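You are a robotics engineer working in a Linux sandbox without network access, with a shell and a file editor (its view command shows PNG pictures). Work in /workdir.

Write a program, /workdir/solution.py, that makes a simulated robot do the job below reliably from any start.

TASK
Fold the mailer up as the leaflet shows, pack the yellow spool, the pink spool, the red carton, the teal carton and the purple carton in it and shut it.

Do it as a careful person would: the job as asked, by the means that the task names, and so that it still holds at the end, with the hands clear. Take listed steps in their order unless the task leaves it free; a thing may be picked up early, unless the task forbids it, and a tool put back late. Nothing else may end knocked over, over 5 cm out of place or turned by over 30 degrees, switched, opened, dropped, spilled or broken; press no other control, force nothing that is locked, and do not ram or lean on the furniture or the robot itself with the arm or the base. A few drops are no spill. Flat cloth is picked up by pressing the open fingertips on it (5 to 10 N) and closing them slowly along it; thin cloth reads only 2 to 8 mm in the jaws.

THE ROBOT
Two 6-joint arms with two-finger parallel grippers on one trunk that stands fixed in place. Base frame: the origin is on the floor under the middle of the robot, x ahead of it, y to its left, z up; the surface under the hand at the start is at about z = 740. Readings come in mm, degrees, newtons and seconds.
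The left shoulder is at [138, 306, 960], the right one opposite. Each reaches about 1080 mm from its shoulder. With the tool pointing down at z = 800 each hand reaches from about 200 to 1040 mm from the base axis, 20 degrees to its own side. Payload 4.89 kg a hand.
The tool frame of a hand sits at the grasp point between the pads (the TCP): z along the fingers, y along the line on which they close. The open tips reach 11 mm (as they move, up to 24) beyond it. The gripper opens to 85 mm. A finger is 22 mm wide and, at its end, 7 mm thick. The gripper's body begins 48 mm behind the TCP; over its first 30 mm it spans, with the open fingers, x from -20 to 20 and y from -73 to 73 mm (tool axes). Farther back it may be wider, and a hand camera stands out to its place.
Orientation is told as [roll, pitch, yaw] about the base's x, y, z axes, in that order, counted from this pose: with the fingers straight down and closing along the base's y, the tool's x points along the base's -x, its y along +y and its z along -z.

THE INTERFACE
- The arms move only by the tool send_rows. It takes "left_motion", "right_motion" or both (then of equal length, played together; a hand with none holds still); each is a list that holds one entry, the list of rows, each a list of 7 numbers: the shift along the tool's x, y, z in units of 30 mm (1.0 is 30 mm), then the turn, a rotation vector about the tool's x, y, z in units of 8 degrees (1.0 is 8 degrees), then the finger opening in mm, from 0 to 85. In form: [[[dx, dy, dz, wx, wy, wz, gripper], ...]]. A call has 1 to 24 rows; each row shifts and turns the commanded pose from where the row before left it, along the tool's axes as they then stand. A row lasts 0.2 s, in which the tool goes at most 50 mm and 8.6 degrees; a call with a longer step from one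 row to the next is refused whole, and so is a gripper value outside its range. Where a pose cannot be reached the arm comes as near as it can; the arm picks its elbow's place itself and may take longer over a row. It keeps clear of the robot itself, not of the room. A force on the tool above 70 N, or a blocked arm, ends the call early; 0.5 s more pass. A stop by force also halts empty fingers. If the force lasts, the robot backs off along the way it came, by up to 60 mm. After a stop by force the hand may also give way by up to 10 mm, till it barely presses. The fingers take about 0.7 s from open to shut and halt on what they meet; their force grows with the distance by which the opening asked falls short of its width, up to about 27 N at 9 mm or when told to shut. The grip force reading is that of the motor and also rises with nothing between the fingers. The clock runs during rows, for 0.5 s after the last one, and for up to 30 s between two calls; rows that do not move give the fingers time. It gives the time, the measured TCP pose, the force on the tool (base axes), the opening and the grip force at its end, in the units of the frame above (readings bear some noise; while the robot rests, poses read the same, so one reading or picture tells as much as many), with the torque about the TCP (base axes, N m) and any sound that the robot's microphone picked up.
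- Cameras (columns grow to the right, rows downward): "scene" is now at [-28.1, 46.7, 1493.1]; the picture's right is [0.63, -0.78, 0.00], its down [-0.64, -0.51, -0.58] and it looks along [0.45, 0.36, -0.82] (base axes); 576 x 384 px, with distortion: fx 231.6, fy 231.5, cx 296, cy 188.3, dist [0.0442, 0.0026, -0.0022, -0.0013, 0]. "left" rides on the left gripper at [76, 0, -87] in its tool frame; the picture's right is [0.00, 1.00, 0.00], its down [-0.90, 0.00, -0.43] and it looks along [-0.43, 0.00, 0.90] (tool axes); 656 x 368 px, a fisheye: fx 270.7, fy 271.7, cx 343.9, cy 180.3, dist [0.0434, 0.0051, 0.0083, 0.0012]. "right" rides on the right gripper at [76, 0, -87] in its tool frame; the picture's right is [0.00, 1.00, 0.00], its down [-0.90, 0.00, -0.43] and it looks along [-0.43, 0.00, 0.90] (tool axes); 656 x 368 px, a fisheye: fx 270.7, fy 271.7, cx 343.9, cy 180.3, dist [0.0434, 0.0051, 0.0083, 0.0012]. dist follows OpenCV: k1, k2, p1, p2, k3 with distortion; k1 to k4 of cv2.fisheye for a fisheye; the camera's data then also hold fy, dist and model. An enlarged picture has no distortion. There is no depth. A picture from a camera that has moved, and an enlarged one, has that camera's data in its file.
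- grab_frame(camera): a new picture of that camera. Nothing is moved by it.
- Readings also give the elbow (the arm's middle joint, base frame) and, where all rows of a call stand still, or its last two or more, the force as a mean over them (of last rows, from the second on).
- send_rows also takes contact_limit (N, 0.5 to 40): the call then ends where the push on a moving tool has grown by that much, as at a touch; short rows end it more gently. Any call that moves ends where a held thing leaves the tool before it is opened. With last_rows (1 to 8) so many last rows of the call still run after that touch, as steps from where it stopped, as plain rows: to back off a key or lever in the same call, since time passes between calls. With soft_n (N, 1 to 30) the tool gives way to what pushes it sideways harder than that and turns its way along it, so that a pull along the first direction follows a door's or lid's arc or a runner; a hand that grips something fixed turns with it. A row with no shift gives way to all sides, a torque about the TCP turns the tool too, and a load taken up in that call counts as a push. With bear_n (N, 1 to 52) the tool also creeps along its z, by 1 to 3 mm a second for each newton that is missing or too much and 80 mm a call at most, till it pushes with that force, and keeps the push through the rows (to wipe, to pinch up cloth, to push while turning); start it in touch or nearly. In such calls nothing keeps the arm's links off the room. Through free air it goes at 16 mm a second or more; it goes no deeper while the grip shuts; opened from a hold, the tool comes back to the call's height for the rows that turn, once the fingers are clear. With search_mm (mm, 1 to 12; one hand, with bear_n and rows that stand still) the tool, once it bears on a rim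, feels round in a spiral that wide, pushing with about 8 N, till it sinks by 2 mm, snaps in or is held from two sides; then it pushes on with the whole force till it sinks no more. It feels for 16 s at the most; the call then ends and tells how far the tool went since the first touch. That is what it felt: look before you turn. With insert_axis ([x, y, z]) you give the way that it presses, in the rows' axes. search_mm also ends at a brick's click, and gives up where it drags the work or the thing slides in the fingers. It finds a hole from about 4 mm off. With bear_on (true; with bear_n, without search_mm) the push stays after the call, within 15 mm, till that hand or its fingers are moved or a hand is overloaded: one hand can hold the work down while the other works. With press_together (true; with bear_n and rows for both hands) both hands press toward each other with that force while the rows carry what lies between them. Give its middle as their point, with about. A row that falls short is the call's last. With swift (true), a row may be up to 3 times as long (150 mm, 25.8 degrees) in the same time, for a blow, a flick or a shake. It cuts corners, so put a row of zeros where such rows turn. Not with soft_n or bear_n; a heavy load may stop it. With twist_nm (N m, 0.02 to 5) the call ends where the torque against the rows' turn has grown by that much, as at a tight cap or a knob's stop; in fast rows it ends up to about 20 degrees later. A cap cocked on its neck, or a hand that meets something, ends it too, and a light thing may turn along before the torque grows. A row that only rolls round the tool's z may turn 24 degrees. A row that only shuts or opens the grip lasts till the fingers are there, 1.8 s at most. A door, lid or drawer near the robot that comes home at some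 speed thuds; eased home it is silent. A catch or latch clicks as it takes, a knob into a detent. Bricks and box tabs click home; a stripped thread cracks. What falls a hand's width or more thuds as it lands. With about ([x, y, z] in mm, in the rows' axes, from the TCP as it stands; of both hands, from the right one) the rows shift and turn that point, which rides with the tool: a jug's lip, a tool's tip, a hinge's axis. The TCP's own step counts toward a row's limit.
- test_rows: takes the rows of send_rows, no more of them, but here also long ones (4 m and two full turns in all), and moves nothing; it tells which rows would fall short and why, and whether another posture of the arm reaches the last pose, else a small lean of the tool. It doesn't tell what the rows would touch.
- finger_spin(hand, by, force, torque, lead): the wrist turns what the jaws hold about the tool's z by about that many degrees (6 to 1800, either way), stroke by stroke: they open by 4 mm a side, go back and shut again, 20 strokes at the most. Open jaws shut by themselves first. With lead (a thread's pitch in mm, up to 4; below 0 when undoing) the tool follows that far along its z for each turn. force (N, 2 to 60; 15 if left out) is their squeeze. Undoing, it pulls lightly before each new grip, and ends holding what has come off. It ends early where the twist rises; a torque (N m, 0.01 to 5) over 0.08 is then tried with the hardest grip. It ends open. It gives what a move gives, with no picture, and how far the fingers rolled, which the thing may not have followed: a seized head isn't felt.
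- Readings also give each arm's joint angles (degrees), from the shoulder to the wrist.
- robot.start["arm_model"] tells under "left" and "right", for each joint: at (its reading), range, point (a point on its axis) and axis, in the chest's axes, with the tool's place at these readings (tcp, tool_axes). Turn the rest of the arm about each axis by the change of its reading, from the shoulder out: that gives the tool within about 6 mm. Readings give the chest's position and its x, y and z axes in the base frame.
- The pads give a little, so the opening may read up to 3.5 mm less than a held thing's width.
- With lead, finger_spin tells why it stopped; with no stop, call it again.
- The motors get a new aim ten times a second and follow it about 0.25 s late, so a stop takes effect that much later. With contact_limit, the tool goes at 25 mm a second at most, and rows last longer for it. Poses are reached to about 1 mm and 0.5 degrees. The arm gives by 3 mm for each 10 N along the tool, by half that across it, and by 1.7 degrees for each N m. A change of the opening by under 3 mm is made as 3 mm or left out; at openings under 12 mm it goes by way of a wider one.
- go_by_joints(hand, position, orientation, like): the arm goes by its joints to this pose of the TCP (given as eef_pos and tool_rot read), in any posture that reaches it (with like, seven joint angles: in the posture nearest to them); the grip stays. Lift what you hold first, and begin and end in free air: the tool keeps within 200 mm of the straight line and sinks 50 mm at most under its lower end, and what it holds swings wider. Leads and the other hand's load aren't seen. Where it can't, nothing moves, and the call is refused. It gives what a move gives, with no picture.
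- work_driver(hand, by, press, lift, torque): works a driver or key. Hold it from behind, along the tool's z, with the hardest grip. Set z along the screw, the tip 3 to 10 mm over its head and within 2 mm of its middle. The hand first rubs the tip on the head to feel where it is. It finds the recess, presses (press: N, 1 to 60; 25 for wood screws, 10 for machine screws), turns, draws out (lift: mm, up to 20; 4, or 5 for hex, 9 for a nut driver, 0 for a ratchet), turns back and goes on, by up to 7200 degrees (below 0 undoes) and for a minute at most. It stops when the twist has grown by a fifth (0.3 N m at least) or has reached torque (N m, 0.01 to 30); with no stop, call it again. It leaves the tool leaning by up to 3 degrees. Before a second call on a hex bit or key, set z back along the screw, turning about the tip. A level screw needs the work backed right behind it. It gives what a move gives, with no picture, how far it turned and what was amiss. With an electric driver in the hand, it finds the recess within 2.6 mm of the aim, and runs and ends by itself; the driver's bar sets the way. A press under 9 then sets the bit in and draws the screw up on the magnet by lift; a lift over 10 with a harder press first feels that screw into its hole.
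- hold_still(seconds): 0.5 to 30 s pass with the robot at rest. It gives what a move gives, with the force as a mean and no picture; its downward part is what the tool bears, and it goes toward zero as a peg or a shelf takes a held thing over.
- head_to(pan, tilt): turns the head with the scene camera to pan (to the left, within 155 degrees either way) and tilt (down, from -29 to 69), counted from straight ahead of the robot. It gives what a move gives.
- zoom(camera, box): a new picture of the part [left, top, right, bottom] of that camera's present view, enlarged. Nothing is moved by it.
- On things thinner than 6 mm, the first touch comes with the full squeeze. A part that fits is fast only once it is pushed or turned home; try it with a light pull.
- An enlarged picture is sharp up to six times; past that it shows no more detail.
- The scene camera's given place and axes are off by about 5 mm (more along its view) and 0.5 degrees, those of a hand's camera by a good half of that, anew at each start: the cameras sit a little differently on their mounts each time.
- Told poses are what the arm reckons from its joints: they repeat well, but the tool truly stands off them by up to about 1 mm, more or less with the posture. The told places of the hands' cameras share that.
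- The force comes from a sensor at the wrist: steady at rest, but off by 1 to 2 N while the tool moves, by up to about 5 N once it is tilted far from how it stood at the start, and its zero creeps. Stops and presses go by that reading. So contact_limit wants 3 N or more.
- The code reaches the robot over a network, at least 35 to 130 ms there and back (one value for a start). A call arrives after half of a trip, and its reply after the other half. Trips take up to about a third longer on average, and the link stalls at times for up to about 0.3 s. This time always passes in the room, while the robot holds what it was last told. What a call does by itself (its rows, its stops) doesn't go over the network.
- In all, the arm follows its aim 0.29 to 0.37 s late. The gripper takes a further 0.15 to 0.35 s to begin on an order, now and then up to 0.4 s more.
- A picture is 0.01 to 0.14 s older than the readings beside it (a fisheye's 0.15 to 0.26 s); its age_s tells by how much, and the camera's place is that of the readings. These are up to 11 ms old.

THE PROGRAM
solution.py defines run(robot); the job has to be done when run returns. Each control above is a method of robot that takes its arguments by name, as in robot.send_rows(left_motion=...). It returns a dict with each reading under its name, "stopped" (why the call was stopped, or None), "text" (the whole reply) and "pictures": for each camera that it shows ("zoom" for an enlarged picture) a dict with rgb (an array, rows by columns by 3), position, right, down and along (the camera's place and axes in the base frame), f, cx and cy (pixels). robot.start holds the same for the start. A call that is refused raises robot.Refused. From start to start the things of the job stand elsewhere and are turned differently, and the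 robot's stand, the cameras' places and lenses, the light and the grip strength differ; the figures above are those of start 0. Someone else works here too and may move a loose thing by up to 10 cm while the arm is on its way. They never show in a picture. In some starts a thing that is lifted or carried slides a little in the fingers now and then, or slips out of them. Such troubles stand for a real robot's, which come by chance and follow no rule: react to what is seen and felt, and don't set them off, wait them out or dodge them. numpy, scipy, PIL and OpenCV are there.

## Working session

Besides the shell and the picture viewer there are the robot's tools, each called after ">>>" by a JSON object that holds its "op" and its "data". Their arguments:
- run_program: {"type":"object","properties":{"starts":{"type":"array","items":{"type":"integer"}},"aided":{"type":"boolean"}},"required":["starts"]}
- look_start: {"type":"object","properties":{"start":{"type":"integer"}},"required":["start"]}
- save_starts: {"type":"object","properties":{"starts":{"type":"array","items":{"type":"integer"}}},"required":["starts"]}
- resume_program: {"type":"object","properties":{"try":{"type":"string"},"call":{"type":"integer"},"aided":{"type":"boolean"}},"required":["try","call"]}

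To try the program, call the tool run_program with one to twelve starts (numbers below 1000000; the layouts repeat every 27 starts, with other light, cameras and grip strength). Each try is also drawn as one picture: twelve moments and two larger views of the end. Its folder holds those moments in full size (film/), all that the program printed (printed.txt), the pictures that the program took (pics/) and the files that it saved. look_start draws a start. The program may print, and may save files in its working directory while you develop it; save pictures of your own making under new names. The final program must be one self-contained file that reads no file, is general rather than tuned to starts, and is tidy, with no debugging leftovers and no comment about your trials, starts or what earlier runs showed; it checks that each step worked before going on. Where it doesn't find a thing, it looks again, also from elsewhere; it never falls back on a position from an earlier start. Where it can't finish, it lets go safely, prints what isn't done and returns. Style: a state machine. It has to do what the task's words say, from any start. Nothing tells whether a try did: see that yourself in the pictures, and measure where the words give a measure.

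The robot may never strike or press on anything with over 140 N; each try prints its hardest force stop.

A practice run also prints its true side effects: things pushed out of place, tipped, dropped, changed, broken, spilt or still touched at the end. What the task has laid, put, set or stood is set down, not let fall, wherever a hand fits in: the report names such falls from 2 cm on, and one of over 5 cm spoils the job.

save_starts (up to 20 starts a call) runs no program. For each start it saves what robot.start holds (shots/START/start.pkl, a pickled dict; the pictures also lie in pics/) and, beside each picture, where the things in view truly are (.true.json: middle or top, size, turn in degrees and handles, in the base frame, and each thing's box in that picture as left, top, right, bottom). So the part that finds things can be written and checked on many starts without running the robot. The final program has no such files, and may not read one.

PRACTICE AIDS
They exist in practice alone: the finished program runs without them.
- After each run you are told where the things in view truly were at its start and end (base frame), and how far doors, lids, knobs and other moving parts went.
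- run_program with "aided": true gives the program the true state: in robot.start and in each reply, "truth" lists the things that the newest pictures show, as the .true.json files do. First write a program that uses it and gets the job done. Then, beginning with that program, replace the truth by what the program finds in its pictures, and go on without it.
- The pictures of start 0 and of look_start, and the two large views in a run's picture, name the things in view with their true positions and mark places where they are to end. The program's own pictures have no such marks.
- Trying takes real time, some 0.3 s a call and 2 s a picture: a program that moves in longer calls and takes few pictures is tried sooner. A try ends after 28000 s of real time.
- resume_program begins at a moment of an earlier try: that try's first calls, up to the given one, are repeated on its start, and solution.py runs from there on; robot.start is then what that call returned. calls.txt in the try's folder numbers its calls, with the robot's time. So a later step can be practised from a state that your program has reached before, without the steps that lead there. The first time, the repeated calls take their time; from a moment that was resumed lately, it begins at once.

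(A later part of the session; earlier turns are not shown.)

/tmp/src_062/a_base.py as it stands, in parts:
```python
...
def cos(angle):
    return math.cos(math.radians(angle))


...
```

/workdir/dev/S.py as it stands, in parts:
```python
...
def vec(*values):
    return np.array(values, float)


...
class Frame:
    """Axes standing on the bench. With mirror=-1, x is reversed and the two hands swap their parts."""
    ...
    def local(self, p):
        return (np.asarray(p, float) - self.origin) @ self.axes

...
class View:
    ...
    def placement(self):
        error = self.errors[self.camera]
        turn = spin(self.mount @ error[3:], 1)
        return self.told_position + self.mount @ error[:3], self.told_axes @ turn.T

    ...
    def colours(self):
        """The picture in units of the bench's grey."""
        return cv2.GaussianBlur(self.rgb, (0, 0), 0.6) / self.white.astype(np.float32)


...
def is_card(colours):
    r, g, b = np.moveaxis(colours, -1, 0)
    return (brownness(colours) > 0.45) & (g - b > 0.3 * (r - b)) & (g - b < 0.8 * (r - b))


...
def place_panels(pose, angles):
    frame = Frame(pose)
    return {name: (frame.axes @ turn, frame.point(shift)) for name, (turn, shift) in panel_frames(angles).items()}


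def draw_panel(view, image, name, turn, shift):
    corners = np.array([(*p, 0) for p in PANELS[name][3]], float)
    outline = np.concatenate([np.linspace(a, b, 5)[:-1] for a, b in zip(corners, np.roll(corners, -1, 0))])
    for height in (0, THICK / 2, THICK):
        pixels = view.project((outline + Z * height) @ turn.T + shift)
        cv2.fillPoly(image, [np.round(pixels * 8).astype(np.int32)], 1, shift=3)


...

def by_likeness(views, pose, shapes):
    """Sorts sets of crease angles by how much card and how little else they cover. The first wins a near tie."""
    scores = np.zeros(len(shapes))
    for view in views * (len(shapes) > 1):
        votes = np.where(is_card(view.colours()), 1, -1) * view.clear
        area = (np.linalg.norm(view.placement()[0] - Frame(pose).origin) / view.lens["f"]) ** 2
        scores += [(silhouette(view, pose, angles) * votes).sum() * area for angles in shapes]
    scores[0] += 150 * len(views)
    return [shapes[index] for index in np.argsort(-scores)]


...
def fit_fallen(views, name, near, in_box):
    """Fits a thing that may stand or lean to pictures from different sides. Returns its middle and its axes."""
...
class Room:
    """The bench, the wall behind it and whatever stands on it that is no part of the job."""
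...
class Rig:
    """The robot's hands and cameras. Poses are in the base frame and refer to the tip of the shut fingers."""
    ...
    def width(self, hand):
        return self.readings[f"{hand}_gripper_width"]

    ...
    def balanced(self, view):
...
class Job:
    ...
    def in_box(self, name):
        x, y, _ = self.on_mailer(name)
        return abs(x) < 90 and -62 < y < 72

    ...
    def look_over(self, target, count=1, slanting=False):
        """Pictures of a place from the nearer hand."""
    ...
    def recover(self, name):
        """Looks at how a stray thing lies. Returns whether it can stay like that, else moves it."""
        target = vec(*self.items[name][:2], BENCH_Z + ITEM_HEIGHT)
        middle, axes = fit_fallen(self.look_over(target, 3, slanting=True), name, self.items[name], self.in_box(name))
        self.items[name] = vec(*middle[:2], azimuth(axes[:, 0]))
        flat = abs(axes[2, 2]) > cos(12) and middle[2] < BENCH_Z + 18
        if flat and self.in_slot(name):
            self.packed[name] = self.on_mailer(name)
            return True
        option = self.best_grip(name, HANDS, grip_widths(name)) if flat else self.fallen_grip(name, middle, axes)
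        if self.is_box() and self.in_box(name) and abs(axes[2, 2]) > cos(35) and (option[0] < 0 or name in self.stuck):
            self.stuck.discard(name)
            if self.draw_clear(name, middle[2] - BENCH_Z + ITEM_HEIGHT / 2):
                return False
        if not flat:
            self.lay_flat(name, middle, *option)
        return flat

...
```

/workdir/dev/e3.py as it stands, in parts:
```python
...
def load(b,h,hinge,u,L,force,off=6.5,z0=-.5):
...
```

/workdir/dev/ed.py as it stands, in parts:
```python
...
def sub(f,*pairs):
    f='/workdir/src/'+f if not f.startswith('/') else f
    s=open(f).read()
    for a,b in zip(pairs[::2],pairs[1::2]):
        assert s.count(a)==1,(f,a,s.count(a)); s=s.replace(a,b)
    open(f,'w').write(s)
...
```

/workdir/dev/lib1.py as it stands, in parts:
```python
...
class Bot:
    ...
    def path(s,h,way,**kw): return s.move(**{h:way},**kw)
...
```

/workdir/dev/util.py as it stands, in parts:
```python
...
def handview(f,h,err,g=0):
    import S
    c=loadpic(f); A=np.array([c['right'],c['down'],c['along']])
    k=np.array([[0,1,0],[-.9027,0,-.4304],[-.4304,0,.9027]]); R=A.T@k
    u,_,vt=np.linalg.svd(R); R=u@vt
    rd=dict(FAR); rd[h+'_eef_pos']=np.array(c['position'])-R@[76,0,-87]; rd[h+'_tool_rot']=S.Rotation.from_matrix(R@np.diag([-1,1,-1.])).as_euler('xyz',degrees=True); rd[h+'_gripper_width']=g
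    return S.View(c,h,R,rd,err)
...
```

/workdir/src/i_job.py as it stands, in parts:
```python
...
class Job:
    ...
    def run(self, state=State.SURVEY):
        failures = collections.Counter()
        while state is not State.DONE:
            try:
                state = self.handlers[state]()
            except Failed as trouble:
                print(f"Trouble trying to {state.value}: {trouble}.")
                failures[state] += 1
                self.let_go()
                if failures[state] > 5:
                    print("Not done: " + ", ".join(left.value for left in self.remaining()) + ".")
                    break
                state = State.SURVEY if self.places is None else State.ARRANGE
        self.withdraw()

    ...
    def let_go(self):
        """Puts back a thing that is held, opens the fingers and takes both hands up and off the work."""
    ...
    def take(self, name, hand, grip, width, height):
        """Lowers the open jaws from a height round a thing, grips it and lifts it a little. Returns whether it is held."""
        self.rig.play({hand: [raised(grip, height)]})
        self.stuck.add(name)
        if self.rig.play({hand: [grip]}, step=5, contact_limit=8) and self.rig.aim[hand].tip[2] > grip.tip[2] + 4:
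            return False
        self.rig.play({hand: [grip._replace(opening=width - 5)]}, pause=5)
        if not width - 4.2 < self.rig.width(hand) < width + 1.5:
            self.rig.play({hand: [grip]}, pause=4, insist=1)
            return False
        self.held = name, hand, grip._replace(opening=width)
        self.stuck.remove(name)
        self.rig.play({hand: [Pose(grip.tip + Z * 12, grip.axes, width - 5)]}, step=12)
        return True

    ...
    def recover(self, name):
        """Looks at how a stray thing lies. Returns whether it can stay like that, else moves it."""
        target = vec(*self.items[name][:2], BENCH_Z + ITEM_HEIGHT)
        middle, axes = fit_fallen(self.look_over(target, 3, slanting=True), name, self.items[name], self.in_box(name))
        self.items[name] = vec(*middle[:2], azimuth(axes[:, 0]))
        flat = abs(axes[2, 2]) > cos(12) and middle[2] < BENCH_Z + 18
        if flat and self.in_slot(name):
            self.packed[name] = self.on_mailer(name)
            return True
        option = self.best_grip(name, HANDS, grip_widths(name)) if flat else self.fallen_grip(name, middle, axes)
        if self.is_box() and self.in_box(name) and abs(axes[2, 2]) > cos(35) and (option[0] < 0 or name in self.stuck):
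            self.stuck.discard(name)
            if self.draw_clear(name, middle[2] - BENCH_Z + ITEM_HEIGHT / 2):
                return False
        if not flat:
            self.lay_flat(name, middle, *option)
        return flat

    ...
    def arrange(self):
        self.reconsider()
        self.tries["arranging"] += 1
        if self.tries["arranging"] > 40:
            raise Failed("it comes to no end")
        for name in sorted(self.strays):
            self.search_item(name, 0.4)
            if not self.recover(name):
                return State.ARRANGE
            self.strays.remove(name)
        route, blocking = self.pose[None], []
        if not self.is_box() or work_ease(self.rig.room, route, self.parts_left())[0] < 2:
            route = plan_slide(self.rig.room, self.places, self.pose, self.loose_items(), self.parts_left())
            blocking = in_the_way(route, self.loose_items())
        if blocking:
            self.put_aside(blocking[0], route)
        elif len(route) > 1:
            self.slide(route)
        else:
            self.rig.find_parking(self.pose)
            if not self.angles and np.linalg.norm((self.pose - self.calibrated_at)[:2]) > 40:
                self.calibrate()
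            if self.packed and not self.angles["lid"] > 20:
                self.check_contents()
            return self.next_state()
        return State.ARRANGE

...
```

View /tmp/m.png

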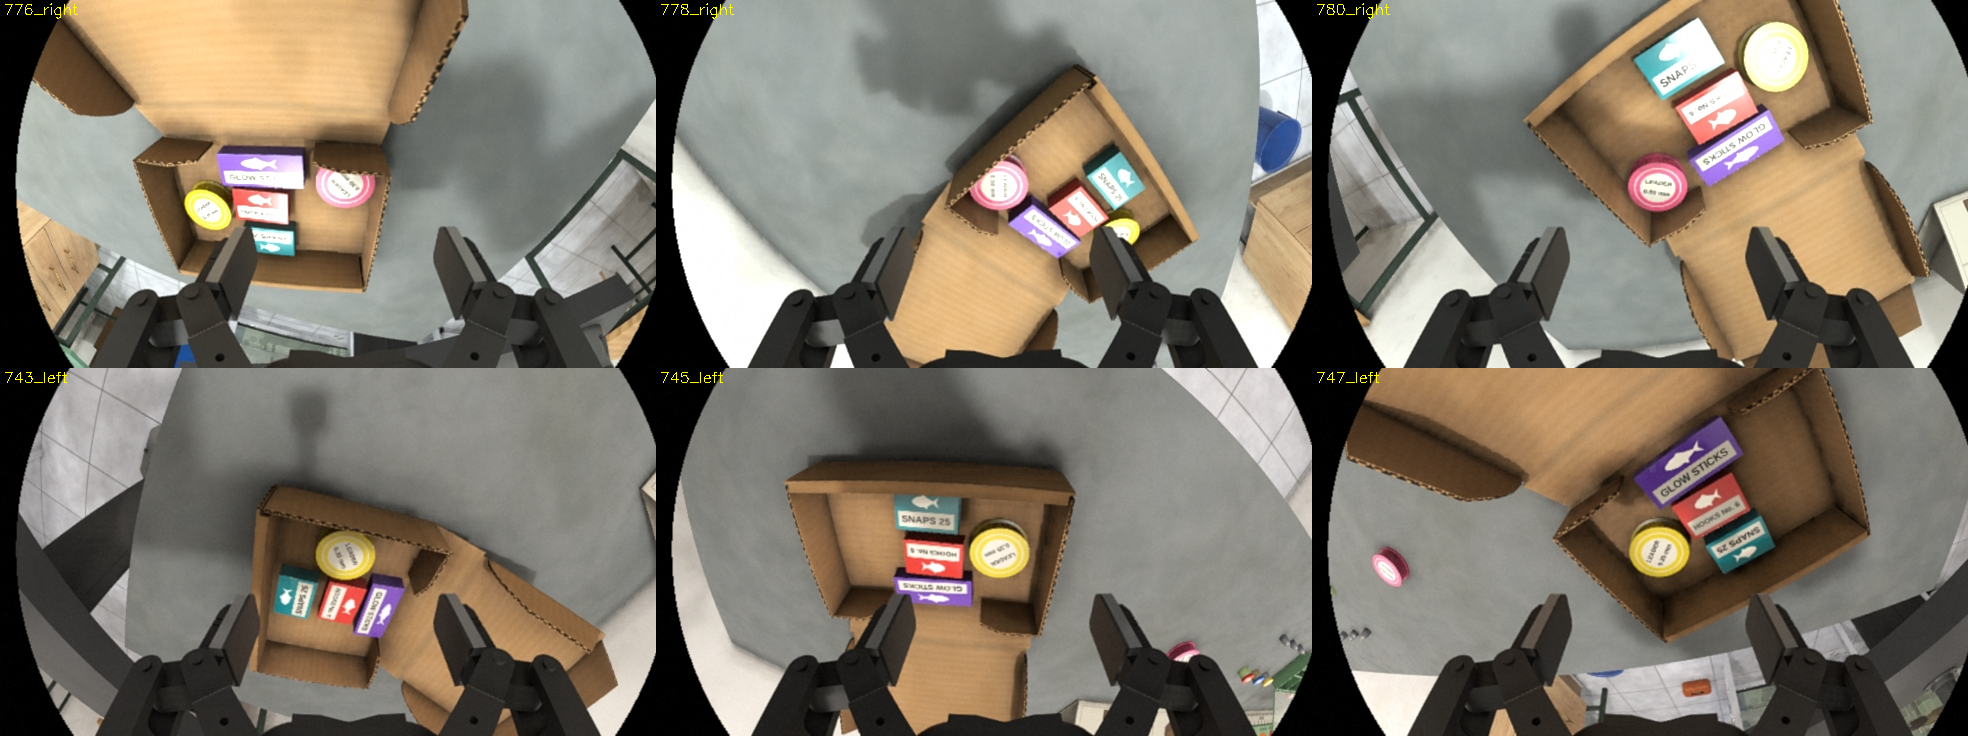

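```bash
cd /workdir/dev && ./lg 063 313 470 565 250 | grep "fallen\|FAILED\|take:\|^## [rld]\|fit " | cut -c1-210; cat > p1.py <<'E'
from ed import *
sub('d_fit.py','''def by_likeness(''','''def mask_walls(view, pose, angles, point):
    """Counts the card that stands between the camera and a point as hiding the view."""
    cover = np.zeros_like(view.clear)
    for name, (turn, shift) in place_panels(pose, angles).items():
        if np.prod(([view.placement()[0], point] - shift) @ turn[:, 2]) < 0:
            draw_panel(view, cover, name, turn, shift)
    view.clear[(cover > 0) & is_card(view.colours())] = 0


def by_likeness(''')
sub('i_job.py','''        middle, axes = fit_fallen(self.look_over(target, 3, slanting=True), name, self.items[name], self.in_box(name))
''','''        views = self.look_over(target, 3, slanting=True)
        for view in views:
            mask_walls(view, self.pose, self.angles, target)
        middle, axes = fit_fallen(views, name, self.items[name], self.in_box(name))
''')
E
python3 p1.py && ./cat > /dev/null; cat > t22.py <<'E'
import S,pickle,numpy as np,cv2,sys,glob,re,os,math
from util import *
from multiprocessing import Pool
def cases(R):
    sn=pickle.load(open(R+'snaps.pkl','rb')); calls=[l.split()[-1] for l in open(R+'calls.txt')]
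    pics=sorted(f for f in glob.glob(R+'pics/*.png') if not os.path.basename(f).startswith('000'))
    idx=[i+1 for i,c in enumerate(calls) if c in('zoom','grab_frame','head_to')]
    if len(idx)!=len(pics): print('mismatch',R,len(idx),len(pics)); return
    pic=dict(zip(idx,pics)); last=None
    for l in open(R+'log.txt'):
        m=re.match(r'## recover (\w+ \w+) call (\d+)',l)
        if m: last=m[1],int(m[2])
        if l.strip().startswith('fallen'):
            t=eval(l.split('truth')[1]); name,c=last
            fs=[pic[i] for i in idx if i>c][:3]; s=max(k for k in sn if k<=c)
            yield R,name,c,fs,sn[s],t,l.split('truth')[0].strip()
def run(a):
    R,name,c,fs,blob,t,old=a
    _,d,err,aim,unl,parked,bench,depth,bare=pickle.loads(blob)
    b=S.Frame(); b.__dict__.update(bench); room=S.Room(b,depth)
    class RG: pass
    rg=RG(); rg.room=room; rg.whites={}
    if not t: return None
    near=S.vec(*t['centre'][:2],0)+(3,-3,0); x,y,_=S.Frame(d['pose']).local((*near[:2],0)); inb=abs(x)<90 and -62<y<72
    out=[]
    for mask in(0,1):
        vs=[S.Rig.balanced(rg,handview(f,f[:-4].split('_')[-1],err,85)) for f in fs]
        if mask:
            for v in vs: S.mask_walls(v,d['pose'],d['angles'],S.vec(*near[:2],757))
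        m,ax=S.fit_fallen(vs,name,near,inb); out.append(f"e{np.round(m-t['centre']).astype(int)} tilt {math.degrees(math.acos(min(1,abs(ax[2,2])))):3.0f}")
    return f"{R[-13:]} {c:4d} {name[:6]:6s} ({x:4.0f},{y:4.0f}) true {min(t['tilt'],180-t['tilt']):3d} z{t['centre'][2]:.0f} | {out[0]:24s} | {out[1]}"
if __name__=='__main__':
    A=[a for R in sorted(glob.glob('/workdir/runs/063_*/')) for a in cases(R)]
    for r in Pool(os.cpu_count()).imap(run,A): print(r,flush=True)
E
nproc; OMP_NUM_THREADS=1 timeout 550 python3 t22.py
```

```text
 472 809.3 take:1792 l[46.5 -21.2 62.5] F[0.4 0.3 0.4] w58.1 | bw=39 fw=89 iw=96 lbe=94 lfe=90 ls=89 rbe=95 rlw=90 rs=89 wt=83 
 473 811.8 take:1794 l[46.7 -20.9 18.] F[0.5 0.3 0.5] w58.1 | bw=39 fw=89 iw=96 lbe=94 lfe=90 ls=89 rbe=95 rlw=90 rs=89 wt=83 
 474 814.1 take:1796 l[46.8 -20.9 18.] F[0.4 0.4 0.6] w38.0 | bw=39 fw=89 iw=96 lbe=94 lfe=90 ls=89 rbe=95 rlw=90 rs=89 wt=83 
 475 816.2 take:1798 l[46.8 -20.9 18.] F[0.6 0.3 0.7] w57.8 | bw=39 fw=89 iw=96 lbe=94 lfe=90 ls=89 rbe=95 rlw=90 rs=89 wt=83 
!! FAILED lay_flat the teal carton cannot be gripped
!! FAILED recover the teal carton cannot be gripped
!! FAILED arrange the teal carton cannot be gripped
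## recover teal carton call 482 t 821.7 cpu 118
 fallen teal carton [536.3 -37.2 762.2] 67 26 truth {'name': 'teal carton', 'centre': [540.0, -36.0, 761.0], 'size': [52.0, 36.0, 17.0], 'yaw': 68.0, 'tilt': 22, 'foot_top_z': [743.0, 778.0]}
## draw_clear teal carton call 489 t 842.3 cpu 121
## recover teal carton call 506 t 861.0 cpu 124
 fallen teal carton [539.2 -40.5 760.7] 67 24 truth {'name': 'teal carton', 'centre': [542.0, -39.0, 760.0], 'size': [52.0, 36.0, 17.0], 'yaw': 69.0, 'tilt': 21, 'foot_top_z': [743.0, 778.0]}
## lay_flat teal carton left call 513 t 883.0 cpu 127
 516 898.0 take:1792 l[47.6 -19.6 61.3] F[0.2 0.2 0.4] w58.4 | bw=39 fw=89 iw=96 lbe=94 lfe=90 ls=89 rbe=95 rlw=90 rs=89 wt=83 
 517 900.5 take:1794 l[47.6 -19.4 16.8] F[0.1 -0.1 0.6] w58.4 | bw=39 fw=89 iw=96 lbe=94 lfe=90 ls=89 rbe=95 rlw=90 rs=89 wt=83 
 518 902.7 take:1796 l[47.6 -19.3 17.] F[0.2 -0.2 0.6] w37.6 | bw=39 fw=89 iw=96 lbe=94 lfe=90 ls=89 rbe=95 rlw=90 rs=89 wt=83 
 519 904.8 take:1798 l[47.6 -19.3 17.] F[0.3 0.2 0.6] w58.1 | bw=39 fw=89 iw=96 lbe=94 lfe=90 ls=89 rbe=95 rlw=90 rs=89 wt=83 
!! FAILED lay_flat the teal carton cannot be gripped
!! FAILED recover the teal carton cannot be gripped
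!! FAILED arrange the teal carton cannot be gripped
## recover teal carton call 526 t 910.1 cpu 133
 fallen teal carton [532.4 -37.6 760.3] 67 22 truth {'name': 'teal carton', 'centre': [535.0, -37.0, 760.0], 'size': [52.0, 36.0, 17.0], 'yaw': 68.0, 'tilt': 21, 'foot_top_z': [743.0, 777.0]}
## draw_clear teal carton call 533 t 930.9 cpu 136
## recover teal carton call 550 t 951.0 cpu 140
 fallen teal carton [534.8 -39.6 760.3] 65 21 truth {'name': 'teal carton', 'centre': [537.0, -39.0, 760.0], 'size': [52.0, 36.0, 17.0], 'yaw': 67.0, 'tilt': 20, 'foot_top_z': [743.0, 777.0]}
## lay_flat teal carton right call 557 t 973.3 cpu 142
 560 985.9 take:1792 r[48.4 -16.2 60.2] F[-0.3 -0.4 -0.2] w58.1 | bw=39 fw=89 iw=96 lbe=94 lfe=90 ls=89 rbe=95 rlw=90 rs=89 wt=83 
 561 988.4 take:1794 r[48. -16.7 14.4] F[1. -0.4 1.6] w58.1 | bw=38 fw=89 iw=96 lbe=94 lfe=90 ls=89 rbe=95 rlw=90 rs=89 wt=83 
 562 990.9 take:1796 r[48.1 -16.8 14.4] F[0.5 -0.6 0.2] w37.6 | bw=38 fw=89 iw=96 lbe=94 lfe=90 ls=89 rbe=95 rlw=90 rs=89 wt=83 
 563 992.9 take:1798 r[48.1 -16.8 14.4] F[0.5 -0.4 0.1] w58.4 | bw=38 fw=89 iw=96 lbe=94 lfe=90 ls=89 rbe=95 rlw=90 rs=89 wt=83 
!! FAILED lay_flat the teal carton cannot be gripped
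!! FAILED recover the teal carton cannot be gripped
!! FAILED arrange the teal carton cannot be gripped
## recover teal carton call 570 t 998.2 cpu 147
2
063_start237/  379 teal c ( -35, -18) true  35 z760 | e[ 1  3 -2] tilt  35     | e[ 0  2 -1] tilt  35
063_start237/  402 teal c (-201, -64) true   0 z748 | e[1 0 3] tilt   0        | e[1 0 3] tilt   0
063_start237/  460 yellow ( -72,   5) true   0 z751 | e[0 1 1] tilt   0        | e[1 1 1] tilt   0
063_start237/  480 yellow ( -73,   5) true   0 z751 | e[0 1 1] tilt   0        | e[0 1 1] tilt   0
063_start302/  366 purple ( -39,  11) true   0 z751 | e[1 2 1] tilt   0        | e[1 2 1] tilt   0
063_start302/  407 red ca (  49,   1) true   0 z751 | e[0 1 1] tilt   0        | e[0 1 1] tilt   0
063_start302/  452 teal c (  23, -30) true   0 z751 | e[1 1 6] tilt  31        | e[-1  0  4] tilt  22
063_start302/  476 teal c (-212,  56) true   0 z748 | e[0 1 2] tilt   0        | e[0 1 2] tilt   0
063_start302/  521 yellow ( -67,  18) true   0 z751 | e[-1  1  1] tilt   0     | e[-1  1  1] tilt   0
063_start306/  324 purple (  -5,  46) true   0 z751 | e[1 0 0] tilt   0        | e[1 0 0] tilt   0
063_start306/  374 red ca (  15,  46) true   0 z768 | e[0 0 0] tilt   4        | e[0 0 1] tilt   2
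063_start306/  398 red ca (-234, -14) true   0 z748 | e[1 0 3] tilt   0        | e[1 0 3] tilt   0
063_start306/  462 yellow ( -13, -17) true   0 z768 | e[0 0 2] tilt   4        | e[0 0 2] tilt   5
063_start306/  487 yellow (-199,  72) true   0 z748 | e[1 0 4] tilt   0        | e[1 0 4] tilt   0
063_start306/  533 pink s (  56,  41) true  25 z761 | e[1 0 1] tilt  22        | e[1 0 1] tilt  23
063_start306/  554 pink s (  57,  36) true  24 z761 | e[1 1 1] tilt  22        | e[1 1 1] tilt  20
063_start306/  579 pink s (  55,  33) true  22 z760 | e[2 0 1] tilt  21        | e[2 0 1] tilt  20
063_start306/  604 pink s ( 210, -58) true   0 z748 | e[0 0 2] tilt   0        | e[0 0 2] tilt   0
063_start309/  376 red ca (  54,   9) true   0 z751 | e[1 0 1] tilt   0        | e[1 0 1] tilt   0
063_start309/  422 teal c ( -31, -34) true  47 z762 | e[2 1 2] tilt  50        | e[1 0 0] tilt  50
063_start309/  448 teal c (-199, -84) true   0 z748 | e[1 0 3] tilt   0        | e[1 0 3] tilt   0
063_start313/  333 purple ( -14,  44) true   0 z751 | e[-3  0  1] tilt   0     | e[-3  0  1] tilt   0
063_start313/  376 red ca (  51,  13) true   0 z751 | e[-2 -1  1] tilt   0     | e[-2  0  1] tilt   0
063_start313/  420 teal c (  42, -17) true  25 z762 | e[-2 -1  0] tilt  28     | e[-3 -1  0] tilt  28
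063_start313/  438 teal c (  43, -20) true  25 z762 | e[-3  0  0] tilt  28     | e[-3  0 -1] tilt  26
063_start313/  462 teal c (  46, -13) true  23 z761 | e[-2 -1  1] tilt  27     | e[-2 -1  1] tilt  27
063_start313/  482 teal c (  46, -22) true  22 z761 | e[-3 -1  0] tilt  25     | e[-4 -1  0] tilt  25
063_start313/  506 teal c (  48, -11) true  21 z760 | e[-2 -2  1] tilt  22     | e[-2 -2  1] tilt  22
063_start313/  526 teal c (  48, -20) true  21 z760 | e[-2 -1  1] tilt  18     | e[-3 -1  1] tilt  26
063_start313/  550 teal c (  49,  -9) true  20 z760 | e[-2 -1  0] tilt  22     | e[-2  0  1] tilt  23
063_start313/  570 teal c (  49, -23) true  20 z760 | e[-3 -1  1] tilt  24     | e[-2 -1  1] tilt  25
063_start313/  593 teal c (  49,  -6) true   0 z751 | e[-1  0  1] tilt   0     | e[-1  0  1] tilt   0
063_start313/  670 yellow ( -72, -26) true   0 z751 | e[ 1 -2  8] tilt  24     | e[-1  0  1] tilt   0
063_start313/  694 yellow ( -60,   4) true   0 z751 | e[-2  0  1] tilt   0     | e[-2 -1  1] tilt   0
063_start313/  725 pink s (  74,  46) true   0 z751 | e[-1  1  1] tilt   0     | e[-1  1  1] tilt   0
063_start313/  744 pink s (  74,  45) true   0 z751 | e[-5  4 10] tilt  34     | e[-1  1  1] tilt   0
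063_start315/  333 purple (  28,  43) true   0 z751 | e[-1  0  1] tilt   0     | e[-1  0  1] tilt   0
063_start315/  408 yellow ( -38, -30) true  27 z762 | e[-1 -2  2] tilt  22     | e[-2 -1  2] tilt  22
063_start315/  426 yellow ( -40, -32) true  23 z761 | e[-1 -1  3] tilt  18     | e[-1 -1  2] tilt  18
063_start315/  450 yellow ( -46, -27) true   0 z751 | e[ 0 -1  1] tilt   0     | e[-1 -1  1] tilt   0
063_start315/  474 yellow ( -56,   7) true   0 z751 | e[-1  0  1] tilt   0     | e[-1  0  1] tilt   0
063_start317/  357 purple ( -19,  19) true   0 z751 | e[1 0 1] tilt   0        | e[1 0 1] tilt   0
063_start317/  469 red ca (   4,   8) true   0 z751 | e[ 0 -1  7] tilt   6     | e[ 0 -1  7] tilt   6
063_start321/  356 purple (  45,  46) true   0 z751 | e[-1  1  1] tilt   0     | e[-1  0  1] tilt   0
063_start321/  381 purple (  59,  20) true   0 z751 | e[-1  0  1] tilt   0     | e[-1  1  1] tilt   0
063_start321/  423 red ca ( -25, -30) true   0 z751 | e[-1  1  1] tilt   0     | e[-2  1  1] tilt   0
063_start321/  469 teal c (  23, -34) true  31 z760 | e[-1  1  0] tilt  30     | e[-1  2  0] tilt  27
063_start321/  492 teal c ( 204, -56) true   0 z748 | e[-2  0  2] tilt   0     | e[-2  0  2] tilt   0
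063_start321/  551 yellow ( -46,  16) true  24 z761 | e[-2  1  0] tilt  18     | e[-1  1  1] tilt  18
063_start321/  575 yellow (-201,  72) true   0 z748 | e[1 1 4] tilt   0        | e[1 1 4] tilt   0
063_start321/  621 pink s (  64,  32) true  24 z761 | e[-1  2  2] tilt  18     | e[0 2 1] tilt  21
063_start321/  642 pink s (  70,  36) true  22 z760 | e[0 1 3] tilt  17        | e[0 1 2] tilt  18
063_start321/  667 pink s ( 209,  62) true   0 z748 | e[-1  1  4] tilt   0     | e[-1  1  4] tilt   0
063_start325/  349 purple ( -27,  42) true   0 z751 | e[1 0 1] tilt   0        | e[1 0 1] tilt   0
063_start325/  388 red ca (  49,  15) true   0 z751 | e[1 0 1] tilt   0        | e[1 0 1] tilt   0
063_start325/  433 teal c ( -37, -26) true  30 z759 | e[2 0 0] tilt  27        | e[2 1 1] tilt  30
063_start325/  457 teal c (-240,  12) true   0 z748 | e[0 0 2] tilt   0        | e[0 0 2] tilt   0
063_start325/  502 yellow ( -43,   5) true  24 z761 | e[1 1 0] tilt  17        | e[1 1 0] tilt  17
063_start325/  525 yellow (-244,  11) true   0 z748 | e[1 1 4] tilt   0        | e[1 1 4] tilt   0
063_start325/  581 red ca (   3,   7) true   0 z751 | e[1 0 1] tilt   0        | e[1 0 1] tilt   0
```

```bash
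cd /workdir/dev && cat > p1.py <<'E'
from ed import *
sub('i_job.py','''                failures[state] += 1
                self.let_go()
                if failures[state] > 5:
''','''                failures[state, len(self.packed)] += 1
                self.let_go()
                if max(failures.values()) > 5:
''','''        if not width - 4.2 < self.rig.width(hand) < width + 1.5:
''','''        if not width - 4.2 < self.rig.width(hand) < width + (3.5 if self.tries[name] else 1.5):
''','''        self.tries["arranging"] += 1
        if self.tries["arranging"] > 40:
''','''        self.tries["arranging", len(self.packed)] += 1
        if self.tries["arranging", len(self.packed)] > 30:
''','''abs(axes[2, 2]) > cos(35) and''','''abs(axes[2, 2]) > cos(40) and''')
E
python3 p1.py && ./cat >/dev/null; python3 lint.py; cat ../src/a_base.py ../src/b_arm.py
```

```text
unused local_tool
long lines 21
"""Folds a card mailer, packs five things into it and shuts it.

Lengths are in mm, angles in degrees, forces in N. The mailer's own frame has its origin on the bench
under the middle of the base panel, x to the mailer's right and y toward the lid.
"""
import collections
import contextlib
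import enum
import itertools
import math
import operator
import re

import cv2
import numpy as np
from scipy import ndimage, optimize
from scipy.spatial import cKDTree
from scipy.spatial.transform import Rotation

BENCH_Z = 740.0
HANDS = ("left", "right")
OTHER = {"left": "right", "right": "left"}


class Failed(Exception):
    """A step did not work."""


# ---------------------------------------------------------------- geometry

def vec(*values):
    return np.array(values, float)


X, Y, Z = np.eye(3)
first, second = operator.itemgetter(0), operator.itemgetter(1)


def sin(angle):
    return math.sin(math.radians(angle))


def cos(angle):
    return math.cos(math.radians(angle))


def wrap(angle):
    return (angle + 180) % 360 - 180


def heading(angle):
    return vec(cos(angle), sin(angle), 0)


def azimuth(v):
    return math.degrees(math.atan2(v[1], v[0]))


def spin(axis, angle):
    return Rotation.from_rotvec(np.radians(angle) * np.asarray(axis, float)).as_matrix()


def grid(xs, ys, z=0.0):
    gx, gy = np.meshgrid(xs, ys)
    return np.stack([gx, gy, np.full(gx.shape, z)], -1)


def from_rpy(rpy):
    return Rotation.from_euler("xyz", rpy, degrees=True).as_matrix() @ np.diag([-1.0, 1.0, -1.0])


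def tool(camera, lean=0, toward=0):
    """Tool axes, fingers down: the camera's side faces one azimuth and the hand leans toward another."""
    return spin(heading(toward + 90), lean) @ from_rpy([0, 0, camera - 180])


class Frame:
    """Axes standing on the bench. With mirror=-1, x is reversed and the two hands swap their parts."""

    def __init__(self, pose=(0, 0, 0), mirror=1):
        self.origin = vec(pose[0], pose[1], BENCH_Z)
        self.axes = spin(Z, pose[2]) * vec(mirror, 1, 1)
        self.mirror = mirror
        self.left, self.right = HANDS[::mirror]

    def point(self, p):
        return self.origin + np.asarray(p, float) @ self.axes.T

    def local(self, p):
        return (np.asarray(p, float) - self.origin) @ self.axes

    def tool(self, axes):
        return self.axes @ axes * vec(1, self.mirror, 1)

    def local_tool(self, axes):
        return self.axes.T @ axes * vec(1, self.mirror, 1)


# ---------------------------------------------------------------- the mailer

THICK = 3.0
SIDE_X, SIDE_LEN = 101.5, 48.2
EAR_Y = 68.2
WALL_Y, WALL_LEN, TOP_LEN, INNER_LEN = 71.5, 48.0, 7.0, 45.5
LID_LEN, FLAP_LEN = 133.1, 40.4
WING_X, WING_LEN = 96.8, 41.2
FLAP_Y = WALL_Y + WALL_LEN + LID_LEN
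SIGN = {"left": -1, "right": 1}


def both_halves(half):
    return half + [(-x, y) for x, y in reversed(half)]


def make_panels():
    """Each panel's parent, a point on its crease, its direction away from the crease and its flat outline."""
    panels = {
        "base": (None, (0, 0), (0, 1), both_halves([(101.5, -71.5), (101.5, 71.5)])),
        "front wall": ("base", (0, -71.5), (0, -1), both_halves([(103, -120), (103, -71.5)])),
        "wall top": ("front wall", (0, -119.5), (0, -1), both_halves([(100, -126.5), (100, -119.5)])),
        "inner wall": ("wall top", (0, -126.5), (0, -1), both_halves(
            [(39, -172.3), (41, -175.3), (71, -175.3), (73, -172.3), (96, -172.3), (99, -126.5)])),
        "back wall": ("base", (0, 71.5), (0, 1), both_halves([(103, 71.5), (103, 120)])),
        "lid": ("back wall", (0, 119.5), (0, 1), both_halves([(98, 119.5), (98, 252.6)])),
        "flap": ("lid", (0, 252.6), (0, 1), both_halves([(93, 252.6), (81, 293)])),
    }
    for side, s in SIGN.items():
        def placed(outline):
            return [(s * x, y) for x, y in outline][::s]
        panels[f"{side} side"] = ("base", (s * 101.5, 0), (s, 0), placed(
            [(101.5, -68.2), (149.7, -68.2), (149.7, 68.2), (101.5, 68.2)]))
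        panels[f"{side} front ear"] = (f"{side} side", (0, -68.2), (0, -1), placed(
            [(104, -128.3), (137.8, -128.3), (147.8, -108), (147.8, -68.2), (104, -68.2)]))
        panels[f"{side} back ear"] = (f"{side} side", (0, 68.2), (0, 1), placed(
            [(104, 68.2), (147.8, 68.2), (147.8, 103.5), (138, 123.5), (104, 123.5)]))
        panels[f"{side} wing"] = ("lid", (s * 96.8, 0), (s, 0), placed(
            [(96.8, 124.8), (106, 128.7), (117, 137.3), (126, 148), (137.4, 171), (137.4, 231.3), (96.8, 246.3)]))
    return panels


PANELS = make_panels()


def panel_frames(angles):
    """The turn and shift that take each panel from the flat blank to its folded place."""
    frames = {"base": (np.eye(3), np.zeros(3))}
    for name, (parent, crease, out, _) in PANELS.items():
        if parent:
            turn, shift = frames[parent]
            fold, pivot = spin(vec(out[1], -out[0], 0), angles.get(name, 0)), vec(*crease, THICK / 2)
            frames[name] = (turn @ fold, shift + turn @ (pivot - fold @ pivot))
    return frames


def rim(name, gap):
    """Points along a panel's flat outline, with the outline's direction at each."""
    corners = np.array([(*p, 0) for p in PANELS[name][3]], float)
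    points, along = [], []
    for a, b in zip(corners, np.roll(corners, -1, 0)):
        length = np.linalg.norm(b - a)
        count = max(1, round(length / gap))
        points += [a + (b - a) * (i + 0.5) / count for i in range(count)]
        along += [(b - a) / length] * count
    return np.array(points), np.array(along)


def surface(name, gap):
    """Points on and inside a panel's flat outline."""
    corners = np.array(PANELS[name][3], np.float32)
    (x0, y0), (x1, y1) = corners.min(0), corners.max(0)
    inside = [(x, y, 0) for x in np.arange(x0 + gap, x1, gap) for y in np.arange(y0 + gap, y1, gap)
              if cv2.pointPolygonTest(corners, (x, y), False) > 0]
    return np.concatenate([rim(name, gap)[0], np.reshape(inside, (-1, 3))])


SURFACES = {name: surface(name, 14) + Z * THICK / 2 for name in PANELS}


def card_points(angles):
    """Points all over the mailer, in its own frame."""
    return np.concatenate([SURFACES[name] @ turn.T + shift for name, (turn, shift) in panel_frames(angles).items()])


# ---------------------------------------------------------------- the arms

TIP = vec(0, 0, 23.8)
HAND_BALLS = 17
JOINT_RANGE = vec([-170, 170], [-95, 112], [2, 164], [-66, 273], [-170, 170], [-175, 175])


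def shoulder(hand):
    return vec(60, -420 * SIGN[hand], 960)


def tip_depth(opening):
    """How far the fingertips reach beyond the TCP."""
    return -33.1 + math.sqrt(57.2 ** 2 - (opening / 2 - 5.5) ** 2)


def dot(a, b):
    return (a * b).sum(-1)


def solve_arm(hand, tcp, axes):
    """Joint angles, spare reach and the points of the links, for any number of poses."""
    flip = vec(1, -SIGN[hand], 1)
    tcp, x, z = tcp * flip, axes[..., 0] * flip, axes[..., 2] * flip
    root, wrist3 = shoulder("left"), tcp - 242 * z
    d = wrist3 - root
    q1 = -np.arctan2(d[..., 1], d[..., 0]) - np.arcsin(np.minimum(134 / np.hypot(d[..., 0], d[..., 1]), 1))
    ahead = np.stack([np.cos(q1), -np.sin(q1), 0 * q1], -1)
    across = np.stack([np.sin(q1), np.cos(q1), 0 * q1], -1)
    link = np.cross(z, across)
    link /= np.linalg.norm(link, axis=-1, keepdims=True)
    wrist2 = wrist3 - 100 * link
    u, v = dot(wrist2 - root, ahead), wrist2[..., 2] - root[2]
    q3 = np.arccos(np.clip((u * u + v * v - 425 ** 2 - 392 ** 2) / (2 * 425 * 392), -1, 1))
    q2 = np.arctan2(u, v) - np.arctan2(392 * np.sin(q3), 425 + 392 * np.cos(q3))
    q4 = q2 + q3 + np.pi / 2 - np.arctan2(dot(link, ahead), link[..., 2])
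    q5 = np.arccos(-dot(z, across))
    q6 = np.arctan2(dot(np.cross(link, x), z), -dot(link, x))
    elbow = root + 425 * (ahead * np.sin(q2)[..., None] + Z * np.cos(q2)[..., None])
    points = (wrist3, wrist2, wrist2 + 127 * across, elbow - 7 * across, elbow - 138 * across, root - 138 * across)
    return np.degrees(np.stack([q1, q2, q3, q4, q5, q6], -1)), 817 - np.hypot(u, v), [p * flip for p in points]


def hand_balls(opening):
    """Spheres (x, y, z, radius) that fill the hand, in the tool's frame."""
    tip, knuckle = tip_depth(opening), 60 + 14 * opening / 85
    finger = [(opening / 2 + 4, tip - 11, 12), (opening / 2 + 7, tip - 32, 15),
              (knuckle * 0.4 + opening * 0.32, tip - 55, 17), (knuckle - 19, tip - 84 + opening / 4, 20),
              (20, -90, 27)]
    body = [(0, 0, -65, 24), (0, 0, -118, 42), (0, 0, -155, 42), (0, 0, -195, 42),
            (80, 0, -102, 30), (45, 0, -120, 22), (-38, 0, -105, 28)]
    return np.array([(0, s * y, z, r) for y, z, r in finger for s in (1, -1)] + body)


def arm_balls(hand, tcp, axes, opening):
    """Joint angles, spare reach and the spheres that fill hand and arm."""
    joints, spare, (wrist3, wrist2, wrist1, elbow2, elbow1, top) = solve_arm(hand, tcp, axes)
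    own = hand_balls(opening)
    centres, radii = [tcp[..., None, :] + own[:, :3] @ np.swapaxes(axes, -1, -2)], [own[:, 3]]
    for a, b, places, radius in ((tcp, wrist3, (1, 1.12), 44), (wrist3, wrist2, (0.5, 1, 1.15), 44),
                                 (wrist2, wrist1, (-0.15, 0.5, 1, 1.12), 44),
                                 (wrist1, elbow2, np.linspace(0.12, 1, 7), 50),
                                 (elbow1, top, np.linspace(0, 1, 7), 65)):
        t = np.array(places)[:, None]
        centres.append(a[..., None, :] * (1 - t) + b[..., None, :] * t)
        radii.append(np.full(len(t), radius))
    centres = np.concatenate(centres, -2)
    radii = np.broadcast_to(np.concatenate(radii)[:, None], centres.shape[:-1] + (1,))
    return joints, spare, np.concatenate([centres, radii], -1)


def ball_gap(a, b):
    apart = np.linalg.norm(a[..., :, None, :3] - b[..., None, :, :3], axis=-1)
    return (apart - a[..., :, None, 3] - b[..., None, :, 3]).min((-1, -2))


def joint_room(joints):
    return np.minimum(joints - JOINT_RANGE[:, 0], JOINT_RANGE[:, 1] - joints).min(-1)
```

```bash
cd /workdir && cat src/f_plan.py; sed -n 1,62p src/e_find.py
```

```text
# ---------------------------------------------------------------- choosing where to work

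HOVER = 80
UPRIGHT, SIDEWAYS, BACKWARD = tool(-90), tool(0), tool(90)
HOLD_BESIDE, HOLD_BEHIND, HOLD_BEFORE = tool(-90, 15, 180), tool(120, 28, 110), tool(-110, 25, -110)
HOLD_CORNER, STRADDLE, TUCK = tool(180, 22, 200), tool(180, 18, 180), tool(180, 30, -90)
POSTURES = {  # the left hand's and the right hand's fingertips at the outermost moments of each part of the job
    "sides": [(((-45, 0, 3), HOLD_BESIDE), (p, UPRIGHT))
              for p in ((160, 0, 0), (145, -95, 13), (145, 95, 13), (63, -95, 65), (63, 85, 65))]
    + [(((-40, 200, z), HOLD_BESIDE), (p, UPRIGHT))
       for z, p in ((100, (155, 200, 80)), (3, (155, 200, 0)), (3, (60, 200, 10)))],
    "front": [(((10, 20, 3), HOLD_BEHIND), ((25, -190, 0), SIDEWAYS)),
              (((10, 20, 3), HOLD_BEHIND), ((25, -50, 50), tool(0, 14, 0))),
              (((-60, -61, 14), STRADDLE), ((25, -50, 50), tool(0, 14, 0)))],
    "flap": [(((0, 160, 3), HOLD_BEFORE), ((0, 312, 0), SIDEWAYS))],
    "back": [(((-93, -68, 53), HOLD_CORNER), ((40, 53, 189), tool(0, 42, -90))),
             (((-93, -68, 53), HOLD_CORNER), ((40, 252, 10), SIDEWAYS))],
    "lid": [(((-93, -68, 90), HOLD_CORNER), ((-20, 262, 55), BACKWARD)),
            (((-93, -68, 53), HOLD_CORNER), ((-20, 30, 70), BACKWARD)),
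            (((-93, -68, 53), HOLD_CORNER), ((-20, 97, 111), tool(0, 42, 90))),
            *(((p, TUCK), ((-20, 44, 50), tool(0, 33, 90))) for p in ((-20, -62, 70), (-50, -125, 95)))],
}
FINGER_SPOTS = vec([168, 0, 0], [-168, 0, 0], [157, 200, 0], [-157, 200, 0], [25, -192, 0], [-25, -192, 0],
                   [0, 312, 0])
OUTLINE = np.concatenate([rim(name, 30)[0] for name in PANELS])
BLANK = cKDTree(card_points({})[:, :2])
WORK_AREA = cKDTree(np.concatenate([BLANK.data] + [FINGER_SPOTS[:, :2] + heading(a)[:2] * 15 for a in range(0, 360, 60)]))
MIDDLE = vec(0, 60, 0)
EASY = 18
PUSH_SPOTS = {"inner wall": (0, -149), "flap": (0, 272), "base": (0, 0), "lid": (0, 190),
              **{f"{side} {part}": (s * x, y) for side, s in SIGN.items()
                 for part, x, y in (("side", 126, 0), ("front ear", 126, -96), ("back ear", 126, 95), ("wing", 117, 200))}}
WALL_SPOTS = [vec(x, -67.5, 28) for x in (-40, 0, 40)]


def turns_of(poses):
    return Rotation.from_euler("z", poses[:, 2:], degrees=True).as_matrix()


def to_base(poses, points):
    """Points of the mailer's frame, in the base frame, for each of many poses."""
    return points @ turns_of(poses).transpose(0, 2, 1) + np.c_[poses[:, :2], np.full(len(poses), BENCH_Z)][:, None]


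def distance_from(area, poses, points):
    """How far each point on the bench lies from an area of the mailer's frame, for each of many poses."""
    return area.query((points[:, :2] - poses[:, None, :2]) @ turns_of(poses)[:, :2, :2])[0]


def arm_ease(room, hand, tip, axes, opening=0):
    """How comfortably the arm takes these poses (about mm, below 0 if it cannot), and its spheres."""
    joints, spare, balls = arm_balls(hand, tip - axes @ TIP, axes, opening)
    return np.minimum(np.minimum(spare - 8, joint_room(joints) * 2 - 6), room.clearance(balls)), balls


def arms_apart(left, right):
    """The room between the two arms, leaving aside that between the two hands."""
    return np.minimum(ball_gap(left[..., HAND_BALLS:, :], right), ball_gap(left, right[..., HAND_BALLS:, :])) - 2


def rubbing_ease(hand, tips):
    """Near its shoulder an arm is too stiff to slide its fingertips over the bench smoothly."""
    return (np.linalg.norm((tips - shoulder(hand))[..., :2], axis=-1) - 390) / 5


def posture_ease(room, poses, part, mirror):
    own, turns = Frame(mirror=mirror), turns_of(poses)
    eases = []
    for pair in POSTURES[part]:
        arms = []
        for hand, (tip, axes) in zip((own.left, own.right), pair):
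            tips = to_base(poses, own.axes[None] @ tip)[:, 0]
            ease, balls = arm_ease(room, hand, tips, turns @ own.tool(axes))
            eases.append(ease if tip[2] else np.minimum(ease, rubbing_ease(hand, tips)))
            arms.append(balls)
        eases.append(arms_apart(*arms))
    return np.min(eases, 0)


def better_mirror(room, pose, part):
    return max((1, -1), key=lambda mirror: min(posture_ease(room, pose[None], part, mirror)[0], EASY))


def standing_ease(room, poses):
    """How much room the blank has from obstacles, the wall, the robot's trunk and the bench's edges."""
    outline = to_base(poses, OUTLINE)
    return np.min([on_map(room.low, outline).min(1) - 5, outline[..., 0].min(1) - 160,
                   room.depth - room.bench.local(outline)[..., 1].max(1) - 10,
                   room.inset(to_base(poses, MIDDLE[None])[:, 0]) - 110], 0)


def work_ease(room, poses, parts):
    """How much room the named parts of the job have at each pose."""
    eases = [standing_ease(room, poses), room.inset(to_base(poses, FINGER_SPOTS)).min(1) - 3]
    for part in parts:
        either = [posture_ease(room, poses, part, mirror) for mirror in (1, -1)]
        eases.append(np.min(either, 0) if part == "sides" else np.max(either, 0))
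    return np.min(eases, 0)


def slide_route(start, goal, turn, bulge):
    """Poses on the way from one pose to another; the blank's middle bows out by a vector."""
    a, b = (Frame(pose).point(MIDDLE) for pose in (start, goal))
    t = np.linspace(0, 1, 2 + int(max(np.linalg.norm(b - a) + 2 * np.linalg.norm(bulge), abs(turn) * 4) / 25))[:, None]
    poses = np.c_[(a + (b - a) * t + bulge * np.sin(np.pi * t))[:, :2], start[2] + turn * t]
    poses[:, :2] -= (turns_of(poses) @ MIDDLE)[:, :2]
    return poses


def item_room(route, points):
    """How far points on the bench stay from the blank on its route and from the work at the route's end."""
    return np.minimum(distance_from(BLANK, route, points).min(0) - 5 * (len(route) > 1),
                      distance_from(WORK_AREA, route[-1:], points)[0])


def in_the_way(route, items):
    return [name for name, pose in items.items() if item_room(route, footprint(name, pose)).min() < 8]


def work_places(room):
    """Poses all over the bench at which the whole job can be done, and their ease."""
    spots = room.bench.point(grid(np.arange(-640, -150, 20), np.arange(130, 380, 20)).reshape(-1, 3))
    poses = np.array([(*spot[:2], yaw) for spot in spots for yaw in range(-160, -45, 8)])
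    poses = poses[work_ease(room, poses, ()) > 0]
    ease = np.concatenate([work_ease(room, some, POSTURES) for some in np.array_split(poses, len(poses) // 200 + 1)])
    return poses[ease > 0], ease[ease > 0]


def plan_slide(room, places, pose, items, parts):
    """The cheapest route to a pose with room to work; it has only the present pose if the mailer can stay."""
    def cramp(ease):
        return np.maximum(EASY - ease, 0) * 0.7 + np.maximum(8 - ease, 0) * 3

    shifted = pose + grid(range(-100, 101, 25), range(-100, 101, 25)).reshape(-1, 3)
    poses, ease = np.concatenate([places[0], shifted]), np.concatenate([places[1], work_ease(room, shifted, parts)])
    turns = wrap(poses[:, 2] - pose[2])
    costs = 4 + np.linalg.norm(poses[:, :2] - pose[:2], axis=1) / 50 + abs(turns) / 12 + cramp(ease)
    best = pose[None]
    least = cramp(work_ease(room, best, parts)[0]) + 4 * len(in_the_way(best, items))
    needed = min(3, standing_ease(room, best)[0] - 3)
    for i in np.argsort(costs)[:150]:
        for turn, bulge in itertools.product([turns[i]] + [turns[i] - 360 * np.sign(turns[i])] * int(abs(turns[i]) > 110),
                                             [(0, 0, 0), (70, 0, 0), (0, -60, 0), (70, -60, 0), (140, -40, 0)]):
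            cost = costs[i] + abs(turn - turns[i]) / 100 + np.linalg.norm(bulge) / 50
            if cost < least:
                route = slide_route(pose, poses[i], turn, room.bench.axes @ bulge)
                cost += 4 * len(in_the_way(route, items))
                if cost < least and standing_ease(room, route).min() > needed:
                    best, least = route, cost
    return best


def plan_push(room, route, flat):
    """Where the fingertips press to slide the blank along the first part of a route.

    Returns the poses of that part and, for each hand that helps, its spot and tool axes in the mailer's frame.
    """
    for count in range(min(len(route), 10), 1, -1):
        part, options = route[:count], {hand: [] for hand in HANDS}
        for hand, name, camera in itertools.product(HANDS, flat, range(-180, 180, 45)):
            spot = vec(*PUSH_SPOTS[name], 0)
            tips, axes = to_base(part, spot[None])[:, 0], turns_of(part) @ tool(camera)
            tips, axes = np.r_[tips, tips[[0, -1]] + Z * (HOVER + 20)], np.r_[axes, axes[[0, -1]]]
            ease, balls = arm_ease(room, hand, tips, axes)
            wrist = solve_arm(hand, tips, axes)[0][:, 5]
            ease = min(ease.min(), rubbing_ease(hand, tips).min() + 3, room.inset(tips).min() - 15, 30)
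            ease -= 5 * (name in ("base", "lid"))
            if ease > 3 and abs(wrist).max() < 130:
                options[hand].append((ease - abs(wrist).max() / 20, spot, tool(camera), balls))
        pairs = [(min(a[0], b[0]) + min(np.linalg.norm(a[1] - b[1]), 320) / 10, a, b)
                 for a, b in itertools.product(*options.values()) if np.linalg.norm(a[1] - b[1]) > 185]
        for _, a, b in sorted(pairs, key=lambda pair: -pair[0]):
            if ball_gap(a[3], b[3]).min() > 15:
                return part, {"left": a[1:3], "right": b[1:3]}
    middles = to_base(route, MIDDLE[None])[:, 0] - Frame(route[0]).point(MIDDLE)
    return plan_drag(room, (route[0] + middles * (1, 1, 0))[:max(2, len(route) // 2)], [MIDDLE / 2], range(-180, 180, 45))


def plan_drag(room, part, spots, cameras):
    """The poses, with the one hand, spot and tool axes that take the mailer through them most easily."""
    def ease(option):
        hand, spot, camera = option
        tips = to_base(part, spot[None])[:, 0]
        return np.minimum(arm_ease(room, hand, tips, turns_of(part) @ tool(camera))[0], rubbing_ease(hand, tips)).min()

    hand, spot, camera = max(itertools.product(HANDS, spots, cameras), key=ease)
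    return part, {hand: (spot, tool(camera))}


# ---------------------------------------------------------------- finding things

MAP_CELL = 4
MAP = grid(np.arange(100, 1300, MAP_CELL), np.arange(-900, 1000, MAP_CELL), BENCH_Z)
SURROUNDINGS = grid(range(-260, 260, 10), range(-190, 330, 10))
SQUARE = grid(range(-70, 71), range(-70, 71))
ITEM_HEIGHT = 17
ITEMS = {  # length, width, range of hue
    "yellow spool": (50, 50, (42, 70)),
    "pink spool": (50, 50, (-40, -7)),
    "red carton": (52, 36, (-7, 17)),
    "teal carton": (52, 36, (160, 205)),
    "purple carton": (75, 32, (245, 295)),
}


def stamp(shapes, cell, radius):
    """Draws outlines, given in mm around the middle, into a square image."""
    n = int(radius / cell)
    image = np.zeros((2 * n + 1, 2 * n + 1), np.float32)
    for outline in shapes:
        cv2.fillPoly(image, [np.round((outline[:, :2] / cell + n) * 8).astype(np.int32)], 1, shift=3)
    return image


def correlate(image, kernel):
    return cv2.filter2D(image.astype(np.float32), -1, kernel, borderType=cv2.BORDER_CONSTANT)


def best_place(total):
    index = np.unravel_index(total.argmax(), total.shape)
    return total[index], index


def outlines(pose, angles):
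    """The corners of each panel, in the base frame."""
    return [np.array([(*p, THICK / 2) for p in PANELS[name][3]]) @ turn.T + shift
            for name, (turn, shift) in place_panels(pose, angles).items()]


def search_mailer(view, angles, near, yaws):
    """Looks for the mailer all over the map. Returns its pose and how well that fits, up to 1."""
    pixels, eye = view.project(MAP), view.placement()[0]
    score = np.where(is_card(view.sample(view.colours(), pixels)), 1, -1) * view.seen(pixels)
    guesses = []
    for yaw in yaws:
        cast = [eye + (corners - eye) * (eye[2] - BENCH_Z) / (eye[2] - corners[:, 2:]) - (*near[:2], 0)
                for corners in outlines((*near[:2], yaw), angles)]
        total, index = best_place(correlate(score, stamp(cast, MAP_CELL, 400)))
        guesses.append((total, vec(*MAP[index][:2], yaw)))
    guesses.sort(key=lambda guess: -guess[0])
    best = guesses[0][1]
    fits = []
    for guess in [best] + [pose for _, pose in guesses if abs(wrap(pose[2] - best[2])) > 150][:1]:
        view.balance(Frame(guess).point(SURROUNDINGS))
        fits.append(fit_mailer([view], guess, angles, reaches=(14, 8, 5)))
    pose, _, share = max(fits, key=lambda fit: fit[2])
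    return pose, share
```

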